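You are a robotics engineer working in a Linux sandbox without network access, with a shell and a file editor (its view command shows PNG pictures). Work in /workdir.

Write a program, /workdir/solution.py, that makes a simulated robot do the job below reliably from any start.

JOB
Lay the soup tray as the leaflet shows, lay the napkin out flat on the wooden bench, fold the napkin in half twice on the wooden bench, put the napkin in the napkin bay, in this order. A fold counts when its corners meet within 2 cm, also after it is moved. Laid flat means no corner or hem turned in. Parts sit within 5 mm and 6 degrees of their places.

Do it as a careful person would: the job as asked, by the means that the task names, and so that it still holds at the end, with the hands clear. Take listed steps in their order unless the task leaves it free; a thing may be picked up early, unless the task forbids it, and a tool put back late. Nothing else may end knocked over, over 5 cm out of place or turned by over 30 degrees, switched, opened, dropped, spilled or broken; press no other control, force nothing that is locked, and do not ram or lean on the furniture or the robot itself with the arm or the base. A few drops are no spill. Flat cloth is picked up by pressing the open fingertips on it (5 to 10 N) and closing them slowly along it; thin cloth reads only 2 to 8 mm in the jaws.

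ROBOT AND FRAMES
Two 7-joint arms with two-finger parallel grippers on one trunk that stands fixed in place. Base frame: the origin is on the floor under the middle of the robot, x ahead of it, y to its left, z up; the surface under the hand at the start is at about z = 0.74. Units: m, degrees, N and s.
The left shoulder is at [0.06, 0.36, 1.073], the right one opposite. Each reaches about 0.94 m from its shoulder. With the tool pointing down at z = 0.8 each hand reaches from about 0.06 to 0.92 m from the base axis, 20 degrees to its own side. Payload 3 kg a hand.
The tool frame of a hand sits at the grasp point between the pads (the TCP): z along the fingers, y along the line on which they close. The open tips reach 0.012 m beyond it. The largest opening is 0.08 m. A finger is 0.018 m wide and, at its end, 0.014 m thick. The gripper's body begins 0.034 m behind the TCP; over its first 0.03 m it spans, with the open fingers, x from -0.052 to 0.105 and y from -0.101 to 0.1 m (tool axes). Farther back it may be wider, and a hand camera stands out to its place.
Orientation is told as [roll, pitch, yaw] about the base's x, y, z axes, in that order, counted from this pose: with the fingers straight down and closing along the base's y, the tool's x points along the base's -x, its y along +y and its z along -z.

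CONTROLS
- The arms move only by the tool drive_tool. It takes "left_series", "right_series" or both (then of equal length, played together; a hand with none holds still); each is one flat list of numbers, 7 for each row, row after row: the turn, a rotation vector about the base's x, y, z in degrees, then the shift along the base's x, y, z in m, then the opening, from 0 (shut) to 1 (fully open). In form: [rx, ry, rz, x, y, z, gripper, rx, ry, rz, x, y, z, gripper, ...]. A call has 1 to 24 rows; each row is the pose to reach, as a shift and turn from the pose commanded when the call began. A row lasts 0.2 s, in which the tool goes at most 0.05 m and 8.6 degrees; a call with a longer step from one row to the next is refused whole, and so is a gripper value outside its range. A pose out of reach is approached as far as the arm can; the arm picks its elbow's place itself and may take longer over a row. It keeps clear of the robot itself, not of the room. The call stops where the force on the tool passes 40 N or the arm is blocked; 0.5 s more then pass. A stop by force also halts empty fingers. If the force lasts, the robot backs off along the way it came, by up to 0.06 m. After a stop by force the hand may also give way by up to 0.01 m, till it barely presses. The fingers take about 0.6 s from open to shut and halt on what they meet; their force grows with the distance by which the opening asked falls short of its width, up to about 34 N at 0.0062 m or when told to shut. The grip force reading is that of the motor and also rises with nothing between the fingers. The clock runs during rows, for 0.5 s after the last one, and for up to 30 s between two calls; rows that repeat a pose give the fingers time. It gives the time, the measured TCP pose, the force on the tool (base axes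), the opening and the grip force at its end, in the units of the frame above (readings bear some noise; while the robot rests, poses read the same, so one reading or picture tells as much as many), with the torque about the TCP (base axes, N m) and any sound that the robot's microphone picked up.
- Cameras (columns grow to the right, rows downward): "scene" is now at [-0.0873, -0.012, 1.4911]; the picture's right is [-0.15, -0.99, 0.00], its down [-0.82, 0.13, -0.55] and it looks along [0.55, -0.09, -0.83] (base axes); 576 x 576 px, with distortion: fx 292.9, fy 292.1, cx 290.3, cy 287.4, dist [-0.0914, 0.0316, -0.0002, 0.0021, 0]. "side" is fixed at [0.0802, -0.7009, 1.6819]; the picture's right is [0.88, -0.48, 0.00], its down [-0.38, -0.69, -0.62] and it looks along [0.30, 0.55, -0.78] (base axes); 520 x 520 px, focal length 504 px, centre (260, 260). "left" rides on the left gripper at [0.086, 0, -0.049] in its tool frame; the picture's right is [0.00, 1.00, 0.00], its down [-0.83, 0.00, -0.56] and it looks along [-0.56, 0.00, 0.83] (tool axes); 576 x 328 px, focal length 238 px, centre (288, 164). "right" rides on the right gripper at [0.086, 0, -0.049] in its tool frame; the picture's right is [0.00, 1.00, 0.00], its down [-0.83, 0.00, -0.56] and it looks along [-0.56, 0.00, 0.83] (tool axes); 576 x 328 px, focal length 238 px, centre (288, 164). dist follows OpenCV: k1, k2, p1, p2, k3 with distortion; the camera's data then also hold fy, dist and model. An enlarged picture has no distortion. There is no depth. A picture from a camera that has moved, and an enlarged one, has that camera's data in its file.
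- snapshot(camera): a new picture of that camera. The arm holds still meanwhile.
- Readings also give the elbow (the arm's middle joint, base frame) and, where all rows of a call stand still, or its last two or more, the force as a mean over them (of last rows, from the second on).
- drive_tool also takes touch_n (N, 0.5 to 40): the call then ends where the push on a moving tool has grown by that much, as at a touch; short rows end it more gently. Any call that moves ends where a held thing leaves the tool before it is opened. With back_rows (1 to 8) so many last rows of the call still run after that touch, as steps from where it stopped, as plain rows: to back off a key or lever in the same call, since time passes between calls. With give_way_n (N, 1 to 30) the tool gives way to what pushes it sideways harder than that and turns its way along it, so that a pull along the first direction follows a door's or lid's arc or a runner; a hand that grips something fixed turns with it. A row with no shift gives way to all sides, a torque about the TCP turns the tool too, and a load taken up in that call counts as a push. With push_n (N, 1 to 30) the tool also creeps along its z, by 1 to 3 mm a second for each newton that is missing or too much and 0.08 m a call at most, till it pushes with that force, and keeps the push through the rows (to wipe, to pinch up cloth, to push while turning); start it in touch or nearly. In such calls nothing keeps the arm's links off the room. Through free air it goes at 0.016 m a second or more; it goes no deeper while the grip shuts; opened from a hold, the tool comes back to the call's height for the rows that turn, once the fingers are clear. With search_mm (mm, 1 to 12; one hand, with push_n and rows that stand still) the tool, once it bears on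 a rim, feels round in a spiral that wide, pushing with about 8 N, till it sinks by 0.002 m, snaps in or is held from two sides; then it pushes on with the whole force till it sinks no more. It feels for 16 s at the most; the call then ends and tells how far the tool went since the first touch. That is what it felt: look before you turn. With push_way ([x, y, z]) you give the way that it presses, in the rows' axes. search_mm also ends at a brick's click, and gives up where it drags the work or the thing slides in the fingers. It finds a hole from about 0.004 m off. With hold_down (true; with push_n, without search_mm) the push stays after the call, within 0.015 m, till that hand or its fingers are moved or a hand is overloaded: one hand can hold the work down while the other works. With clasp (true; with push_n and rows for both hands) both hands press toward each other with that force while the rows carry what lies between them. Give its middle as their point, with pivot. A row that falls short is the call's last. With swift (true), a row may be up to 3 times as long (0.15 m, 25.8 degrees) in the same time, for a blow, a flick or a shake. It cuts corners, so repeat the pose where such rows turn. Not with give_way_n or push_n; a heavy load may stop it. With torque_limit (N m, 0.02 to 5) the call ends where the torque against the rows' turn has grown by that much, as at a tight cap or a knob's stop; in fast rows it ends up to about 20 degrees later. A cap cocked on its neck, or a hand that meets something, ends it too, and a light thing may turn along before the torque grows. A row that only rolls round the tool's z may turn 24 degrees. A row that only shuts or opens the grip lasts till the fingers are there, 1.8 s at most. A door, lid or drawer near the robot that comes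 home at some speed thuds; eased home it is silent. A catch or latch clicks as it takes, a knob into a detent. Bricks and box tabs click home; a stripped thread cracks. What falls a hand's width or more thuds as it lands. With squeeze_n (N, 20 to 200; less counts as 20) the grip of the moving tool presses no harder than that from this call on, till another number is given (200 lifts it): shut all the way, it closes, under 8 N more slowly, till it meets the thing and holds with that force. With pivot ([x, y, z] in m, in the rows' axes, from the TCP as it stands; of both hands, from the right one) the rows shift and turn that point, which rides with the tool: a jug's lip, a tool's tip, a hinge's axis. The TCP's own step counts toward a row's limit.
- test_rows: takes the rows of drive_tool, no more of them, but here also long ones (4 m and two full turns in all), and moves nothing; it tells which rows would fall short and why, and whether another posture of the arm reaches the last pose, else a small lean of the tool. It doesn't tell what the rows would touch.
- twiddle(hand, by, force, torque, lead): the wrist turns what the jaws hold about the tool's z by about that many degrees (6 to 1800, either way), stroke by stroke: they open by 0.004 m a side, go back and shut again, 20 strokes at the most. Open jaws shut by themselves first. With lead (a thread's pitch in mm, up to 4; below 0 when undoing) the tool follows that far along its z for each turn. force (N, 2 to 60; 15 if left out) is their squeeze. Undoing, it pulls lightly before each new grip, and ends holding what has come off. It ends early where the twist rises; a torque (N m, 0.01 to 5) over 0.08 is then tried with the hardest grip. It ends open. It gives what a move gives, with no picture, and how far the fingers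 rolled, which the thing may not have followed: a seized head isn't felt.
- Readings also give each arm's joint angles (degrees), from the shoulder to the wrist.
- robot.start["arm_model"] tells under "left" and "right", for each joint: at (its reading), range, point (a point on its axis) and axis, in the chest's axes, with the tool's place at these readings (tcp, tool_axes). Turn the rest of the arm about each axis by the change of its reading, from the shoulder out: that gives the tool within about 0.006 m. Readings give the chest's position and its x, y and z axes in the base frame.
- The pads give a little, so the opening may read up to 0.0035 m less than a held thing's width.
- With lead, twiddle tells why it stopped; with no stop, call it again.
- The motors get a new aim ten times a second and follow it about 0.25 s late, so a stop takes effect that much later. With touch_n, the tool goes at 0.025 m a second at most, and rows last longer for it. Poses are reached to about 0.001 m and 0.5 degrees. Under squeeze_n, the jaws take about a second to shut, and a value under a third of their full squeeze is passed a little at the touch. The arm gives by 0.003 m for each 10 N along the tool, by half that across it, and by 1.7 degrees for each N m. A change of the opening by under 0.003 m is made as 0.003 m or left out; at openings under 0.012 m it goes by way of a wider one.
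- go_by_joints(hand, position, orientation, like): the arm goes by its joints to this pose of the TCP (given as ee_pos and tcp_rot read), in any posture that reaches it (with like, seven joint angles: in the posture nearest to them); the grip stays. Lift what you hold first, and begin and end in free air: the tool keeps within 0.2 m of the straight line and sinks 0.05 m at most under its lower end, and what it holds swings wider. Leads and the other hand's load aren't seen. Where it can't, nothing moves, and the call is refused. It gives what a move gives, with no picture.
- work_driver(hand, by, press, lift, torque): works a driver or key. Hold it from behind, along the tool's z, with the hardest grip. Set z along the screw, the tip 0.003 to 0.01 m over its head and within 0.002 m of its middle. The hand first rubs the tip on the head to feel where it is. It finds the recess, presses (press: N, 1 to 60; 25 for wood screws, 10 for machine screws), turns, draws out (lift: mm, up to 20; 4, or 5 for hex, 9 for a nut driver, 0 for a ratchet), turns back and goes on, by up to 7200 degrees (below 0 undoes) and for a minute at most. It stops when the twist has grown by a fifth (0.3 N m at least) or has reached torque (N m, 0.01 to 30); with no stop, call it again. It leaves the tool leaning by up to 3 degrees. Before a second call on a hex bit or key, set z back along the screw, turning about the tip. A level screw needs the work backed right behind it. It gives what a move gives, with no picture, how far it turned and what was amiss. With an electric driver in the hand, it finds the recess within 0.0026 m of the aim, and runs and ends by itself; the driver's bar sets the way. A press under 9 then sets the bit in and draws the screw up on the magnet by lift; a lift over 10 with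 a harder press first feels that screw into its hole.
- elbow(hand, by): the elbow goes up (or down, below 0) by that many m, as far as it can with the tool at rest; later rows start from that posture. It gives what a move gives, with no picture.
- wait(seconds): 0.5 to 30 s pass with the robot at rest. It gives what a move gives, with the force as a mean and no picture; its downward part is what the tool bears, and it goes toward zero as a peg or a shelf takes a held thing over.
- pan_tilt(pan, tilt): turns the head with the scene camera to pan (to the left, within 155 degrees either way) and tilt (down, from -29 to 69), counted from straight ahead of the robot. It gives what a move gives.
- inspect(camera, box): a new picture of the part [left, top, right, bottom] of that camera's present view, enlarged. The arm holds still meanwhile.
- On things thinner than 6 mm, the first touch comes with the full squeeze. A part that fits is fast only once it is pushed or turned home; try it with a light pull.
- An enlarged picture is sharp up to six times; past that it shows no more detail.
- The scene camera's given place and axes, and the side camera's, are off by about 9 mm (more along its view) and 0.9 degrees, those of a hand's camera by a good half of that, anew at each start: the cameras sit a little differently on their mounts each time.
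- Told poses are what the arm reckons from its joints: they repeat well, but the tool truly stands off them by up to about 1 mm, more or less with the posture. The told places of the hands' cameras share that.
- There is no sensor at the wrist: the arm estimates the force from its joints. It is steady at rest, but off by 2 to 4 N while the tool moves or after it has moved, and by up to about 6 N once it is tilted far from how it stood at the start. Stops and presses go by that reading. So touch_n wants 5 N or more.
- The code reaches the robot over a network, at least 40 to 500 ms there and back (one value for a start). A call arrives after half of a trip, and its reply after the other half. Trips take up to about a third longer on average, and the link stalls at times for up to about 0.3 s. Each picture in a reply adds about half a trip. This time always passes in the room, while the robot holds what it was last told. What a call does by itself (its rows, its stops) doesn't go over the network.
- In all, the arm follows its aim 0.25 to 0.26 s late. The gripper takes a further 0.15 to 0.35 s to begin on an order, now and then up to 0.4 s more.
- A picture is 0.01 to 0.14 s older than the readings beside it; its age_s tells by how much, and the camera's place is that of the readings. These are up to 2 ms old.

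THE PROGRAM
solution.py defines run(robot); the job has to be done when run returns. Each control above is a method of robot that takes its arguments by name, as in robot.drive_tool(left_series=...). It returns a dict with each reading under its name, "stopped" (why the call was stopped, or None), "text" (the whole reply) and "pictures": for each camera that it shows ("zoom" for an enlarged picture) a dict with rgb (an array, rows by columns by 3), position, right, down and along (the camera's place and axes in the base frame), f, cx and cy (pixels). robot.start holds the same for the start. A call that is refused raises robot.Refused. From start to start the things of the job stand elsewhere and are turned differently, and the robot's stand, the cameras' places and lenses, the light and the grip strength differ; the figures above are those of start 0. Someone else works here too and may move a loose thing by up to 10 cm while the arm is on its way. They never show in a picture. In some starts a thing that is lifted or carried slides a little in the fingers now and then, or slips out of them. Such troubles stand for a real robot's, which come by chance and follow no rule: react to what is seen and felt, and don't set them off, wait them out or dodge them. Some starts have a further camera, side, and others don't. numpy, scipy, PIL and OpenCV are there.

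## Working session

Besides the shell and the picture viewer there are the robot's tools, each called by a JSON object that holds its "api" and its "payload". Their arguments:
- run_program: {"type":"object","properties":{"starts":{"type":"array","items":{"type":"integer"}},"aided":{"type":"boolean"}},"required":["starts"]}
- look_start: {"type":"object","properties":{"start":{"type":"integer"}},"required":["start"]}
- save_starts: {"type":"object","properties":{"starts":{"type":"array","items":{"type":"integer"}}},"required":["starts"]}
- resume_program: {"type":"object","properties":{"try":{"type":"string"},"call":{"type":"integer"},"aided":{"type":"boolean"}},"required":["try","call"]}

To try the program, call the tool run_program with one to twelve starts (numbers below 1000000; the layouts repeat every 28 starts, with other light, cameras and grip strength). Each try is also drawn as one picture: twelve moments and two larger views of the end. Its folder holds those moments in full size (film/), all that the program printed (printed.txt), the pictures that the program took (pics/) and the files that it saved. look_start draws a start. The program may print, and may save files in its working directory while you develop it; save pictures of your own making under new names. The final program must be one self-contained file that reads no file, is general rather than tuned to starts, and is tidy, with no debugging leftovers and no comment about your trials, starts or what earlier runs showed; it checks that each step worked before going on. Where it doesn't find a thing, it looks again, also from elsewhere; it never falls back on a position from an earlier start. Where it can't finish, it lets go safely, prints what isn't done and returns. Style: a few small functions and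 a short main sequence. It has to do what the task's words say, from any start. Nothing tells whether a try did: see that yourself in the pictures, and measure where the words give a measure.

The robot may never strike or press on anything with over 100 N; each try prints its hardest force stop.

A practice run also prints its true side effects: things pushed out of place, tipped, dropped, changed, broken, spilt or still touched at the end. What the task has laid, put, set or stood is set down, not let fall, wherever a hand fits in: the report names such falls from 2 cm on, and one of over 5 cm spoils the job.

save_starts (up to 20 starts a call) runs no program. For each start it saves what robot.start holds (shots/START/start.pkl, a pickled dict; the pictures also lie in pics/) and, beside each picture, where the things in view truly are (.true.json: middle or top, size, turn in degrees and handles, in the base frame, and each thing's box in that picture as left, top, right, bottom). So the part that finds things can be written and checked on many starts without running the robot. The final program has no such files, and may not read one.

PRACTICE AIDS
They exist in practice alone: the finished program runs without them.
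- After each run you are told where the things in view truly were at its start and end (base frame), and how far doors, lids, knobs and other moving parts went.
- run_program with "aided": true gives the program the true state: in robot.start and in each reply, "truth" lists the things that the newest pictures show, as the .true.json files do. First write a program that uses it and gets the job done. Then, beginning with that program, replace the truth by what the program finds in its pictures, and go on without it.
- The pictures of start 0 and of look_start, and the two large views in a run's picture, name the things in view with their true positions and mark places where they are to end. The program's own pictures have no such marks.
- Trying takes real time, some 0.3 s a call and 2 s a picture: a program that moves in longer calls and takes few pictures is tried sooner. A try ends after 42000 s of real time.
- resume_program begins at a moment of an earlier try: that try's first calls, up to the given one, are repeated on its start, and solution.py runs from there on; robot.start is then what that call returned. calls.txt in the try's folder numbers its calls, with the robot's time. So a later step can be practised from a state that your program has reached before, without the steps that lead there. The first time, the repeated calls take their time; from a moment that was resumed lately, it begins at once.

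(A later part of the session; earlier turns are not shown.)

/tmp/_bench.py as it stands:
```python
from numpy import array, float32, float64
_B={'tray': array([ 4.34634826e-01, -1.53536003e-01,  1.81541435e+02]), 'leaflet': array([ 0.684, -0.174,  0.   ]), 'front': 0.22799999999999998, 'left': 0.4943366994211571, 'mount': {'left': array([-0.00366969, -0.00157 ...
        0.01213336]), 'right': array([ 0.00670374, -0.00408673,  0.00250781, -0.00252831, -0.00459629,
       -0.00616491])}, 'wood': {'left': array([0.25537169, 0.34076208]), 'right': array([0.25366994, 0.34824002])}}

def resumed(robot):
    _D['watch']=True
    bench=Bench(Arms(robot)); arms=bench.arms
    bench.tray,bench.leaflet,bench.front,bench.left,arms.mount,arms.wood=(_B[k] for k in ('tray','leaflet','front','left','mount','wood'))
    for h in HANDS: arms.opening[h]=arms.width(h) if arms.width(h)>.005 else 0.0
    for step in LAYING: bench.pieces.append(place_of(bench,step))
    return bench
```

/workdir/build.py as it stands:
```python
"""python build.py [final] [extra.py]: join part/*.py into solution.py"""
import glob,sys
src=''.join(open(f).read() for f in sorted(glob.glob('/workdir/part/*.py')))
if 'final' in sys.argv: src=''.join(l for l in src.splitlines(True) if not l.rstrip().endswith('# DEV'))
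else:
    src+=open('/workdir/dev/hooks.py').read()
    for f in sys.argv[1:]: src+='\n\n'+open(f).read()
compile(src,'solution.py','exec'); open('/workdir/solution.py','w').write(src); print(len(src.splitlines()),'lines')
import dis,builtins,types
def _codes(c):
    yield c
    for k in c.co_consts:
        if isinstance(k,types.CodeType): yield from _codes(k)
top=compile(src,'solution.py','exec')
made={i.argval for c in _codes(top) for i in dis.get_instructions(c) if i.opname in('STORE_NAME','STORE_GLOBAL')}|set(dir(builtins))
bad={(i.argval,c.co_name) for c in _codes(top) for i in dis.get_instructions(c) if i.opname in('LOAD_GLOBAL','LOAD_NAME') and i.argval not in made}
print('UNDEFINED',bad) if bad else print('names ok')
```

```bash
cd /workdir; cat part/85_folding.py part/90_main.py part/70_napkin.py
```

```text
# ---------------------------------------------------------------- folding the napkin

# A folded napkin is taken by its faces where it juts out over the bench's left edge, ASIDE from its corners.
JUT, ASIDE = 0.025, 0.066
# The way of the fold from hanging free to lying: how far it is from its end, how high, and how far the hands lean.
DRAPE = [(0.19, 0.168, 38), (0.16, 0.138, 38), (0.12, 0.102, 38), (0.07, 0.06, 38), (0.04, 0.035, 38), (0, 0.035, 38)]


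def drape(end):
    return [end.poses(PLEAT + FOOT - back, z, tilt) for back, z, tilt in DRAPE]


def plan_fold(bench, corners, last):
    """The middle line by which the flat napkin is best taken, rather the one that halves the hem held last, and where it is to end."""
    def cost(end):
        middle = end.middle - SIDE / 4 * towards(end.way)
        is_clear = is_free(bench, relief, on_tray([*middle, end.way], box((-0.09, -0.155, 0), (0.085, 0.155, 0), 0.03)), 0.008)
        sliding, way = effort(relief, {"left": fingertips(middle + 0.08 * towards(end.line), 0.014, tool(0))}), drape(end)
        leaning = max(abs(rotation[2, 0]) for poses in way for _, rotation in poses.values())
        return (max(awkwardness(relief, poses) for poses in way) + crossing(end, PLEAT + FOOT) / 2 + sliding + 20 * leaning
                + abs(end.line - 90) / 4 + 8 * (bench.left - middle[1]) + 100 * (not is_clear))

    relief, holds = bench.relief(), creases(corners)
    hold = min(holds, key=lambda hold: hold_effort(relief, hold) + (6 * (towards(hold.line) @ towards(last.line)) ** 2 if last else 0))
    ends = [Hold((x, bench.left - y), line, side, hold.half) for x in np.arange(0.42, 0.68, 0.02) for y in np.arange(0.17, 0.33, 0.03)
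            for line in (70, 80, 90) for side in (-1, 1)]
    end = min(ends, key=cost)
    note("fold 1", str(hold), hold_effort(relief, hold), str(end), cost(end), "last", str(last))  # DEV
    return next(other for other in holds if other.side == end.side and abs(other.line - hold.line) < 1), end


def fold_once(bench, sheet, last):
    """Lift the flat napkin by its middle line and lay it down with both halves together.

    Returns the strip and the way that its open edge faces.
    """
    arms, (hold, end) = bench.arms, plan_fold(bench, sheet.corners(90), last)
    hover(bench, hold.astride(0.045), GAPE)
    take(arms, hold, np.zeros(2))
    carry(arms, hold, end, PLEAT + FOOT - DRAPE[0][0], *DRAPE[0][1:])
    stopped = arms.go(*drape(end)[1:], step=0.02, hold=1)
    note_cloth(arms, "draped")  # DEV
    require(not stopped and holding(arms) == list(HANDS), "the napkin could not be laid down folded")
    let_slip(bench, {hand: position - 0.03 * rotation[:, 2] for hand, (position, rotation) in drape(end)[-1].items()})
    strip = look_at_napkin(bench, end.middle - SIDE / 4 * towards(end.way), 0.3)
    note("strip", sides_of(strip.corners(end.line)), strip.share)  # DEV
    note_fold(1)  # DEV
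    require(np.all(abs(sides_of(strip.corners(end.line)) - [SIDE, SIDE / 2, SIDE, SIDE / 2]) < 0.014), "the first fold is not even")
    return strip, end.way + 180


def slide(bench, start, end, spin, yaw=0):
    """Press the open left fingertips on the napkin and draw it along, turning it by spin."""
    arms = bench.arms
    hover(bench, {"left": fingertips(start, 0.014 + 0.01 * bench.is_on_tray(start), tool(yaw - spin / 2))}, 0.05)
    press(arms, ["left"])
    z = arms.pose("left")[0][2]
    arms.go({"left": (at(end, z), tool(yaw + spin / 2))}, rows=int(max(distance(start, end) / 0.012, abs(spin) / 4)) + 1, hold=2, push_n=7)
    withdraw(bench)


def bring_to_edge(bench, sheet, way):
    """Slide the napkin till its side that faces way juts out. Returns its corners, those of that side first and as if level."""
    corners = sheet.corners(way + 90)
    lengths = sides_of(corners)[[3, 1], None]
    for _ in range(6):
        along = unit((corners[:2] - corners[:1:-1]).sum(0))
        corners[:2] = corners[:1:-1] + lengths * along
        front, spin = corners[:2].mean(0), (270 - heading(along)) % 360 - 180
        note("edge", front[1] - bench.left, spin, corners)  # DEV
        if abs(front[1] - bench.left - JUT) < 0.005 and abs(spin) < 7:
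            return corners
        start = front - 0.07 * along
        end = np.array([np.clip(start[0], 0.53, 0.6), bench.left + JUT - 0.07])
        slide(bench, start, end, spin)
        corners = look_at_napkin(bench, end + [0, 0.07 - lengths.mean() / 2], 0.2 + lengths.mean() / 2.3).corners(180)
    raise Unfinished("the napkin could not be brought to the bench's edge")


def take_by_faces(bench, corners, side, aside):
    """Grip the drooping side from below and above, near its far (side 1) or near corner. Returns where the fingertips are."""
    arms, along = bench.arms, unit((corners[:2] - corners[:1:-1]).sum(0))
    way, xy = heading(along), corners[int(side < 0)] + side * aside * unit(corners[1] - corners[0])
    xy += along * (bench.left + 0.0025 - xy[1]) / along[1]

    def jaws(out, z, opening):
        return {"left": (*fingertips(xy + (out - opening / 4) * along, z + 0.433 * opening, tool(way - 90), way, 60), opening)}

    bench.travel("left", *jaws(0.08, 0.07, 0.07)["left"])
    require(not arms.go(jaws(0.06, -0.034, 0.07), jaws(0, -0.034, 0.07), step=0.03, hold=1), "the hand cannot get to the bench's edge")
    arms.go(jaws(0, -0.002, 0.04), jaws(0, 0, 0.008), rows=4)
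    arms.shut(["left"])
    note_snap(arms, "face", None, ["left"])  # DEV
    require(holding(arms) == ["left"], "the fingers missed the napkin")
    return xy


def let_slip(bench, away):
    """Open the fingers wide under the napkin's edge and draw each hand away to its position."""
    bench.arms.go({hand: (None, None, GAPE) for hand in away}, rows=4, hold=2)
    note_cloth(bench.arms, "open")  # DEV
    bench.arms.go({hand: (position,) for hand, position in away.items()}, step=0.012, hold=1)
    withdraw(bench)


def fold_again(bench, strip, side):
    """Take the strip's left end by its faces and roll it over onto its right end."""
    arms, corners = bench.arms, bring_to_edge(bench, strip, 90)
    start, back = take_by_faces(bench, corners, side, ASIDE), unit((corners[:1:-1] - corners[:2]).sum(0))
    way, end = heading(back), 2 * (corners.mean(0) - start) @ back - 0.01
    arc = [fingertips(start + run * back, z, tool(way + 90), way, tilt) for run, z, tilt in (
        (0.01, 0.02, -56), (0.04, 0.05, -25), (0.09, 0.07, 10), (0.14, 0.07, 35), (0.2, 0.055, 40), (end, 0.035, 40))]
    note("arc", bench.relief().crowding(hand_points(GAPE) @ arc[-1][1].T + arc[-1][0]))  # DEV
    stopped = arms.go(*({"left": pose} for pose in arc), step=0.02, hold=1)
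    note_snap(arms, "turned", None, ["left"])  # DEV
    require(not stopped and holding(arms) == ["left"], "the napkin could not be turned over")
    let_slip(bench, {"left": arc[-1][0] - 0.03 * arc[-1][1][:, 2]})
    quarter = look_at_napkin(bench, corners.mean(0) + SIDE / 4 * back, 0.26)
    note("quarter", sides_of(quarter.corners(90)), quarter.share)  # DEV
    note_fold(2)  # DEV
    require(np.all(abs(sides_of(quarter.corners(90)) - SIDE / 2) < 0.017), "the second fold is not even")
    return quarter


def plan_bay(bench, hang, aside):
    """The poses that lay the napkin into the bay and leave it; it hangs so far below the fingers, so far to one side."""
    def poses(way, yaw, tilt):
        end = on_tray(bench.tray, BAY) + (hang - SIDE / 4 - 0.01) * towards(way) + 0.75 * aside * towards(yaw)
        steps = [(-hang - 0.008, 0.27), (-hang - 0.008, hang + 0.02), (-hang, hang - 0.002), (-hang / 2 + 0.012, hang / 2 + 0.022),
                 (0, 0.025 + max(tilt, 0) / 2000), (0.045, 0.055)]
        return [fingertips(end + run * towards(way), z + FLOOR - BENCH, tool(yaw), way, tilt) for run, z in steps]

    def cost(option):
        way = poses(*option)
        strained = max(strain("left", *pose) for pose in way[1:])
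        crowding = max(relief.crowding(hand_points(GAPE) @ rotation.T + position) for position, rotation in way[2:])
        return crowding + 1.5 * strained ** 2 + 40 * max(strained - 0.9, 0) + (40 - option[2]) / 8

    relief = bench.relief()
    options = [(way, way + a, tilt) for way in bench.tray[2] + np.arange(0, 360, 90) for a in (-90, 90) for tilt in (40, 33, 26, 18, 10, 0, -12)]
    note("bay", min(options, key=cost), min(map(cost, options)))  # DEV
    return poses(*min(options, key=cost))


def put_in_bay(bench, quarter, side):
    """Take the folded napkin by its faces next to its corners, and lay it into the bay."""
    arms, corners = bench.arms, bring_to_edge(bench, quarter, 90 - 90 * side)
    bench.follow_tray("left", bench.view("left", bench.tray, 0.34, heading(at(bench.tray, 0) - SHOULDER["left"]), 10))
    start = take_by_faces(bench, corners, side, 0.045)
    way = heading((corners[:2] - corners[:1:-1]).sum(0))
    poses = plan_bay(bench, (start - corners[2:].mean(0)) @ towards(way), (start - corners.mean(0)) @ towards(way - 90))
    lift = [fingertips(start - back * towards(way), z, tool(way - 90), way, tilt) for back, z, tilt in ((0.005, 0.03, 50), (0.08, 0.12, 15), (0.12, 0.27, 0))]
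    arms.go(*({"left": pose} for pose in lift), step=0.025)
    bench.travel("left", *eased("left", *poses[0]))
    note_cloth(arms, "over bay")  # DEV
    stopped = arms.go({"left": poses[1]}, step=0.035, hold=3) or arms.go(*({"left": pose} for pose in poses[2:-1]), step=0.015, hold=1)
    note_snap(arms, "in bay", None, ["left"])  # DEV
    require(not stopped and holding(arms) == ["left"], "the napkin could not be carried")
    let_slip(bench, {"left": poses[-1][0]})


def settle_in_bay(bench):
    """See that the napkin lies folded within the bay; slide it in where it rests on a wall."""
    middle, relief = on_tray(bench.tray, BAY), bench.relief()
    for _ in range(4):
        sheet = look_at_napkin(bench, middle, 0.26)
        corners, reach = sheet.corners(bench.tray[2]), abs(in_tray(bench.tray, sheet.outline) - BAY).max()
        note("laid", sides_of(corners), reach)  # DEV
        note_fold(3)  # DEV
        note_quarter(bench, corners)  # DEV
        require(reach < 0.15 and 0.11 < sides_of(corners).min() and sides_of(corners).max() < 0.185, "the napkin did not come to lie well in its bay")
        if reach < 0.106:
            return
        yaw = min(range(-120, 61, 15), key=lambda yaw: sum(effort(relief, {"left": fingertips(xy, 0.012, tool(yaw))}) for xy in (middle, sheet.middle)))
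        spin = (bench.tray[2] - heading(corners[1] - corners[0] + corners[2] - corners[3]) + 180) % 360 - 180
        slide(bench, corners.mean(0), middle, spin, yaw)
    raise Unfinished("the napkin is not in its bay")


def serve_napkin(bench):
    """Spread, fold and put away the napkin; whatever does not come out well is begun anew."""
    squares, near = survey(bench), (0.8, bench.left - 0.2)
    bench.travel("right", *STANDBY)
    for _ in range(6):
        sheet, last = spread(bench, squares, near)
        note_fold(0)  # DEV
        try:
            strip, way = fold_once(bench, sheet, last)
            side = np.sign(towards(way)[0])
            bench.rest("right")
            put_in_bay(bench, fold_again(bench, strip, side), side)
            settle_in_bay(bench)
            return bench.rest("left")
        except Unfinished as trouble:
            note("TROUBLE", trouble)  # DEV
            withdraw(bench)
            near = sheet.middle
    raise Unfinished("the napkin could not be folded evenly")


# ---------------------------------------------------------------- the job

def look_round(bench):
    """Find the tray with each hand's camera, the bench's edges, the leaflet and the tableware."""
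    bench.rest("right")
    bench.find_tray("left")
    bench.find_edges()
    bench.rest("left")
    bench.find_tray("right")
    bench.find_leaflet()
    bench.find_pieces(WARE)


def stand_clear(bench):
    """Set down whatever is still held and take both hands away."""
    arms = bench.arms
    if bench.held:
        descend(arms, "right", at(arms.pose("right")[0], BENCH + 0.012), arms.pose("right")[1])
        let_go(arms, min(WIDTHS[bench.held.kind] + 0.009, FULLY_OPEN))
        bench.held = None
    for step in (withdraw, lambda bench: bench.rest("right"), lambda bench: bench.rest("left")):
        with contextlib.suppress(Unfinished):
            step(bench)


def run(robot):
    bench = Bench(Arms(robot))
    steps = [(look_round, "find the things"), (lay_tray, "lay the tray"),
             (serve_napkin, "lay the napkin flat, fold it twice and put it in its bay"), (check_tray, "check the tray once more")]
    try:
        while steps:
            steps[0][0](bench)
            note_step(bench, steps[0][1])  # DEV
            steps.pop(0)
    except (Unfinished, robot.Refused) as trouble:
        print(f"Stopped, because {trouble}. Not done:", "; ".join(name for _, name in steps))
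    stand_clear(bench)


# ---------------------------------------------------------------- seeing the napkin

SIDE, PIXEL = 0.30, 0.001


def line_through(points):
    """The line that fits these points best, in homogeneous form."""
    dx, dy, x, y = cv2.fitLine(np.float32(points * 1000), cv2.DIST_HUBER, 2, 0.01, 0.01)[:, 0]
    return np.cross([x / 1000, y / 1000, 1], [dx, dy, 0])


class Sheet:
    """The napkin as seen from straight above. Its outline runs anticlockwise, in steps of 4 mm."""

    def __init__(self, view, middle, z):
        self.view, self.z, self.corner = view, z, np.asarray(middle[:2]) - 0.4
        tint, free = (ground(view, image, z, self.corner, (800, 800), PIXEL) for image in (view.tint, view.free))
        self.white = ramp(tint[..., 0], 0.8, 0.2).astype(np.float32)
        red = cv2.morphologyEx(np.uint8((tint[..., 0] > 0.4) & (tint[..., 1] < 0.05)) & free, cv2.MORPH_OPEN, np.ones((3, 3)))
        cloth = (tint[..., 0] - 2 * tint[..., 1] > 0.36) & cv2.dilate(red, disc(0.014)) & free
        cloth = cv2.morphologyEx(cloth, cv2.MORPH_CLOSE, disc(0.014))
        rim = max(cv2.findContours(cloth, cv2.RETR_EXTERNAL, cv2.CHAIN_APPROX_NONE)[0], key=cv2.contourArea, default=np.zeros((1, 1, 2), int))
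        self.mask = cv2.fillPoly(np.zeros_like(cloth), [rim], 1)
        self.share = self.mask.sum() * (PIXEL / SIDE) ** 2
        self.whole = not (cv2.dilate(self.mask, disc(0.008)) > free).any()
        rim = gaussian_filter1d(self.corner + PIXEL * rim[:, 0, ::-1], 2.5, axis=0, mode="wrap")
        run = np.r_[0, np.cumsum(np.linalg.norm(np.diff(rim, axis=0), axis=1))]
        self.outline = np.array([np.interp(np.arange(0, run[-1] + 1e-6, 0.004), run, rim[:, k]) for k in (0, 1)]).T
        self.inward = unit(np.roll(self.outline, -2, 0) - np.roll(self.outline, 2, 0))[:, ::-1] * [-1, 1]
        self.middle = (self.outline.min(0) + self.outline.max(0)) / 2

    def sample(self, image, xy):
        return map_coordinates(image, np.moveaxis((xy - self.corner) / PIXEL, -1, 0), order=1)

    def enlarged(self, arms, xy, reach):
        """What lies within reach of this place, from an enlarged picture of the left camera, which has not moved since."""
        pixels = self.view.project(np.array([at(xy + reach * towards(a), self.z) for a in range(0, 360, 45)]))
        part = np.clip([pixels.min(0), pixels.max(0)], 0, self.view.free.shape[::-1])
        return Sheet(arms.look("left", [int(value) for value in part.ravel()]), xy, self.z)

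    def bluntness(self, xy):
        """How far the corner about here falls short of the point where its two edges meet."""
        k = np.linalg.norm(self.outline - xy, axis=1).argmin()
        edges = [line_through(self.outline[(k + way * np.arange(6, 14)) % len(self.outline)]) for way in (1, -1)]
        point = np.cross(*edges)
        return np.linalg.norm(self.outline - point[:2] / point[2], axis=1).min()

    def hems(self):
        """How much each place of the outline is a hem: red at first, with a white line running along behind."""
        depths = np.arange(0.008, 0.043, 0.002)
        inward = unit(gaussian_filter1d(self.inward, 2, axis=0, mode="wrap"))
        across = self.sample(self.white * self.mask, self.outline[:, None] + depths[:, None] * inward[:, None])
        across = uniform_filter1d(across, 10, axis=0, mode="wrap")
        return ramp(across[:, depths > 0.024].max(1) - across[:, depths < 0.021].max(1), 0.2, 0.5)

    def grain(self):
        """How much each place of the outline runs along the lines of the pattern."""
        dx, dy = np.gradient(cv2.GaussianBlur(self.white, (0, 0), 2)) * cv2.erode(self.mask, disc(0.012))
        size, bearing = np.hypot(dx, dy), 4 * np.arctan2(dy, dx)
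        total, cos, sin = (self.sample(cv2.GaussianBlur(size * part, (0, 0), 12), self.outline + 0.02 * self.inward)
                           for part in (1, np.cos(bearing), np.sin(bearing)))
        bearing = 4 * np.arctan2(*gaussian_filter1d(self.inward, 3, axis=0, mode="wrap").T[::-1])
        return ramp((cos * np.cos(bearing) + sin * np.sin(bearing)) / (total + 1e-6), 0.1, 0.5)

    def tips(self):
        """The square corners of the outline that look like the napkin's own: {place in the outline: point}."""
        outline, depths, tips = self.outline, np.arange(0.006, 0.058, 0.002), {}
        lines = [np.exp(-((depths - margin) / 0.005) ** 2) for margin in np.arange(0.024, 0.043, 0.003)]
        jut = ((np.roll(outline, 8, 0) / 2 + np.roll(outline, -8, 0) / 2 - outline) * self.inward).sum(1)
        for k in np.flatnonzero((jut > 0.012) & (jut == maximum_filter1d(jut, 11, mode="wrap"))):
            ahead, behind = (outline[(k + way * np.array([3, 7, 12])) % len(outline)] for way in (1, -1))
            a, b = unit(ahead[2] - ahead[0]), unit(behind[2] - behind[0])
            if 55 < angle(a, b) < 125:
                point = ahead[1] + a * np.linalg.solve(np.c_[a, -b], behind[1] - ahead[1])[0]
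                white = self.sample(self.white * self.mask, point + depths[:, None, None] * a + depths[:, None] * b)
                if max(np.corrcoef(white.ravel(), np.maximum.outer(p, q).ravel())[0, 1] for p in lines for q in lines) > 0.62:
                    tips[k] = point
        return tips

    def corner_near(self, xy, ways):
        """The corner about here between the edges that face these two ways, or None."""
        axes = towards(np.array(ways)).T
        near = (self.outline - xy) @ axes.T
        near = near[abs(near).max(1) < 0.08]
        tip = near[near.sum(1).argmax()] if len(near) else np.ones(2)
        return xy + near[np.linalg.norm(near - tip, axis=1) < 0.009].max(0) @ axes if abs(tip).max() < 0.05 else None

    def corners(self, line):
        """The corners of the quadrangle that fits the outline, anticlockwise; the first side runs about along line."""
        slope = -cv2.minAreaRect(np.float32(self.outline * [1000, -1000]))[2]
        slope += 90 * round((line - slope) / 90)
        lines = []
        for a in slope + np.arange(0, 360, 90):
            along, depth = (self.outline @ np.array([towards(a), towards(a + 90)]).T).T
            along, depth = ramp(along, along.min(), along.max()), ramp(depth, depth.min(), depth.max())
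            lines.append(line_through(self.outline[(abs(along - 0.5) < 0.36) & (depth < 0.4)]))
        crossings = np.cross(np.roll(lines, 1, axis=0), lines)
        return crossings[:, :2] / crossings[:, 2:]


def make_way(bench, xy):
    """Take the right hand well aside if the left one is to work at a place on its side."""
    if xy[1] < 0.08:
        bench.rest("right")


def look_at_napkin(bench, xy, span=0.42):
    """The napkin as the left camera shows it from above, sought from this place on."""
    for place in (xy, (0.75, bench.left - 0.2), (0.45, bench.left - 0.22), bench.tray, (0.8, bench.left - 0.25)):
        for _ in range(5):
            make_way(bench, place)
            yaw, slant = (30, 5) if place[1] < -0.05 else (0, np.clip((place[0] - 0.55) * 120, 0, 30))
            view = bench.view("left", place[:2] + 0.1 * span * towards(yaw), span, yaw, slant)
            sheet = Sheet(view.without(bench.pieces), place, FLOOR if bench.is_on_tray(place) else BENCH + 0.001)
            note_sheet(sheet)  # DEV
            if sheet.share < 0.06:
                break
            if sheet.whole and distance(sheet.middle, place) < 0.12:
                return sheet
            place, span = sheet.middle + 0.5 * (not sheet.whole) * (sheet.middle - place[:2]), min(span + 0.03, 0.5)
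        else:
            return sheet
    raise Unfinished("the napkin was not found")
```

```bash
cd /workdir; cat dev/hooks.py; cat dev/exp/e90.py; cat dev/res.sh
```

```text
# ---- dev hooks
import time as _time, pickle as _pickle, os as _os
np.set_printoptions(suppress=True, precision=4, linewidth=200)
_KIND={'straw bowl stand':'stand','clay soup bowl':'bowl','soup bowl lid':'lid','sauce dish':'dish','cork coaster':'coaster','red clay tumbler':'tumbler','salt shaker':'shaker'}
_D={'log':None,'truth':[],'n':0,'t0':_time.time(),'sim':0,'calls':0}
def _fmt(x):
    if isinstance(x,(float,np.floating)): return '%.4g'%x
    if isinstance(x,(tuple,list)): return '('+' '.join(_fmt(y) for y in x)+')'
    if isinstance(x,np.ndarray): return '['+' '.join(_fmt(y) for y in np.round(x.astype(float),4).ravel())+']'
    return str(x)
def note(*a):
    line=' '.join(_fmt(x) for x in a)
    if _os.environ.get('OFFLINE'):
        if _os.environ['OFFLINE']=='1': print(line)
        return
    if _D['log'] is None: _D['log']=open('log.txt','a')
    _D['log'].write(line+'\n'); _D['log'].flush()
def note_move(arms,path,origin,options):
    s=arms.state; _D['sim']=s['time_s']
    note('  go t=%.1f r=%d'%(s['time_s'],_time.time()-_D['t0']),s['stopped'] or '',options or '',*[(h[0],np.array(s[h+'_ee_pos']),np.array(s[h+'_tcp_rot']),'err',round(1000*np.linalg.norm(s[h+'_ee_pos']-origin[h][0]),1),np.array(s[h+'_contact_force']),s[h+'_gripper_width'],s[h+'_grip_force']) for h in path])
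def note_view(arms,hand,reply,view):
    _D['n']+=1; _D['truth']=reply.get('truth') or []
    note('  view',_D['n'],hand,np.array(arms.state[hand+'_joint angles']))
    pic=dict(view.picture); pic['rgb']=cv2.imencode('.png',pic['rgb'])[1]
    pic.update(tcp=arms.pose(hand),width=arms.width(hand),mount=arms.mount[hand],wood=arms.wood[hand],truth=_D['truth'],hand=hand)
    _pickle.dump(pic,open('view%03d.pkl'%_D['n'],'wb'))
def _true(piece):
    T=[t for t in _D['truth'] if _KIND.get(t['name'])==piece.kind]
    if not T: return ''
    t=min(T,key=lambda t:distance(t['centre'],piece.middle))
    return 'true err %s tilt %s'%(_fmt(((piece.middle-t['centre'])*1000).round(1)),t['tilt'])
def note_piece(tag,piece,before=None):
    note(' ',tag,piece.kind,piece.middle,'tilt %.1f m %.2f c %.2f'%(piece.tilt(),piece.match,getattr(piece,'colour',-1)),'' if before is None else ('moved',((piece.middle-before.middle)*1000).round(1)),_true(piece))
def note_tray(tag,tray,quality,mount=None):
    T=[t for t in _D['truth'] if t['name']=='soup tray']
    note(' ',tag,tray,'q %.2f'%quality,'' if mount is None else np.r_[np.degrees(mount[:3]),mount[3:]*1000].round(2),T and (T[0]['centre'],T[0]['yaw']))
def note_leaflet(L):
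    T=[t for t in _D['truth'] if 'leaflet' in t['name']]
    note('  leaflet',L,T and L-np.r_[T[0]['centre'][:2]-.0965*towards(T[0]['yaw']+90),T[0]['yaw']+90])
def note_held(arms,held,seen):
    s=seen.within(*arms.pose('right')); T=[t for t in _D['truth'] if _KIND.get(t['name'])==held.kind]
    p,R=arms.pose('right')
    tr=T and ((min((np.array(t['centre']) for t in T),key=lambda c:distance(c,seen.middle))-p)@R-held.middle)*1000
    note('  held',held.kind,'seen-model',((s.middle-held.middle)*1000).round(1),'turn %.1f m %.2f'%(angle(s.axis,held.axis),seen.match),'true-model',tr if len(T)==0 else tr.round(1))
def _nap():
    T=[t for t in _D['truth'] if t['name']=='napkin']
    if not T: return 'napkin unseen'
    K=np.array(T[0]['own_corners']); _D['K']=K
    d=[int(round(1000*np.linalg.norm(K[i]-K[j]))) for i,j in ((0,1),(1,2),(2,3),(3,0),(0,2),(1,3))]
    return 'NAP open %.2f top %.3f d %s K %s'%(T[0]['lies_open'],T[0]['top_z'],d,(K*1000).round().astype(int).tolist())
def note_sheet(sheet):
    note(' sheet v%d share %.3f whole %d'%(_D['n'],sheet.share,sheet.whole),sheet.middle,_nap())
def note_cloth(arms,tag):
    if not _D.get('watch'): return note(' ',tag,[arms.width(h) for h in HANDS])
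    r=arms.robot.snapshot(camera='scene'); _D['truth']=r.get('truth') or []
    note(' ',tag,[arms.width(h) for h in HANDS],_nap())
def _snap(arms,tag,cams):
    _D['k']=_D.get('k',0)+1
    for c in cams:
        r=arms.robot.snapshot(camera=c); cv2.imwrite('s%03d_%s_%s.jpg'%(_D['k'],tag.replace(' ','_'),c[0]),r['pictures'][c]['rgb'][...,::-1])
def _off(hold):
    K=_D['K']; out=[]
    for h,c in hold.corners().items():
        k=K[np.argsort(np.linalg.norm(K[:,:2]-c,axis=1))[:2]]
        out.append([(int(1000*(q[:2]-c)@towards(hold.way)),int(1000*(q[:2]-c)@towards(hold.line)),int(1000*(q[2]-BENCH))) for q in k if distance(q,c)<0.1])
    return out
def note_snap(arms,tag,end=None,cams=HANDS):
    if _D.get('watch') and tag in _D.get('snaps',()): _snap(arms,tag,cams)
    if tag in ('low','down') and tag not in _D.get('snaps',()): return
    note_cloth(arms,tag)
    if end is not None and 'K' in _D and _D.get('watch'): note('  OFF',_off(end))
def note_corners(hold,corners):
    _nap(); K=_D.get('K')
    note('  corners',*[None if c is None else ('moved',((c-e)*1000).round(0),'err',None if K is None else ((c-K[np.linalg.norm(K[:,:2]-c,axis=1).argmin(),:2])*1000).round(0)) for c,e in zip(corners,hold.corners().values())])
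def note_fold(n):
    note('STAGE',n,'t=%d'%_D['sim'],_nap())
def note_strip(bench,end):
    if not _D.get('watch'): return
    arms=bench.arms
    arms.go({h:(at(arms.pose(h)[0],BENCH+0.06),) for h in HANDS})
    arms.go(end.wider(-0.025).astride(0.07),hold=1)
    for h in HANDS: bench.look(h)
    note('STRIPVIEWS',_D['n']-1,_D['n'],str(end),_nap())
def note_quarter(bench,corners):
    pass
def enough_lays():
    _D['flats']=_D.get('flats',0)+1; note('FLAT',_D['flats'])
    return _D['flats']>=_D.get('want',1) or _D['sim']>_D.get('limit',1e9)-130

def note_step(bench,name):
    note('STEP',name,'t=%d'%_D['sim'])
    if name.startswith('lay the tray'): _pickle.dump(dict(tray=bench.tray,leaflet=bench.leaflet,front=bench.front,left=bench.left,mount=bench.arms.mount,wood=bench.arms.wood),open('bench.pkl','wb'))
def note_ears(corners,gaps):
    _nap(); K=_D.get('K')
    note('EARS v%d'%_D['n'],[(round(1000*g,1),None if K is None else int(1000*np.linalg.norm(K[:,:2]-c,axis=1).min())) for c,g in zip(corners,gaps)])
def look(bench,near,tag):
    sheet=look_at_napkin(bench,near); print(tag,'v%d'%_D['n'],'%.3f'%sheet.share,_nap().split(' K ')[0]); return sheet
def run(robot):
    global set_down
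    bench=resumed(robot); arms=bench.arms; squares=survey(bench); ease=ease_of_lays(bench.relief(),squares)
    def set_down(arms,end):
        arms.go(*(end.poses(*s) for s in LANDING[:3]),step=0.02,hold=1)
        arms.go({h:(None,None,0.03) for h in HANDS},rows=3)
    sheet=look(bench,(0.6,0.25),'flat'); last=None
    for _ in range(2):
        last=lay_by_two(bench,squares,*choose_hold(bench,sheet,ease,[],last,[])); withdraw(bench)
        sheet=look(bench,last.middle-SIDE/2*towards(last.way),'laid'); done=[]
        for _ in range(4):
            s=choose_stroke(bench,sheet,[],done)
            if not s: break
            s.make(bench); print('   forces',arms.state['left_contact_force'],arms.state['right_contact_force'],arms.state['stopped']); withdraw(bench); sheet=look(bench,sheet.middle,'stroked %s %s'%(done[-1],s.hand))
#!/bin/bash
# res.sh RUN exp.py : dev build for a resume, with the bench of that run
cd /workdir
python - "$1" <<'P' > /tmp/_bench.py
import sys,pickle,glob,numpy as np
d=pickle.load(open(sorted(glob.glob('/workdir/runs/%s*'%sys.argv[1]),key=len)[0]+'/bench.pkl','rb'))
print('from numpy import array, float32, float64\n_B=%r'%{k:(v if not isinstance(v,np.floating) else float(v)) for k,v in d.items()})
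print('''
def resumed(robot):
    _D['watch']=True
    bench=Bench(Arms(robot)); arms=bench.arms
    bench.tray,bench.leaflet,bench.front,bench.left,arms.mount,arms.wood=(_B[k] for k in ('tray','leaflet','front','left','mount','wood'))
    for h in HANDS: arms.opening[h]=arms.width(h) if arms.width(h)>.005 else 0.0
    for step in LAYING: bench.pieces.append(place_of(bench,step))
    return bench
''')
P
python build.py /tmp/_bench.py "${@:2}"
```

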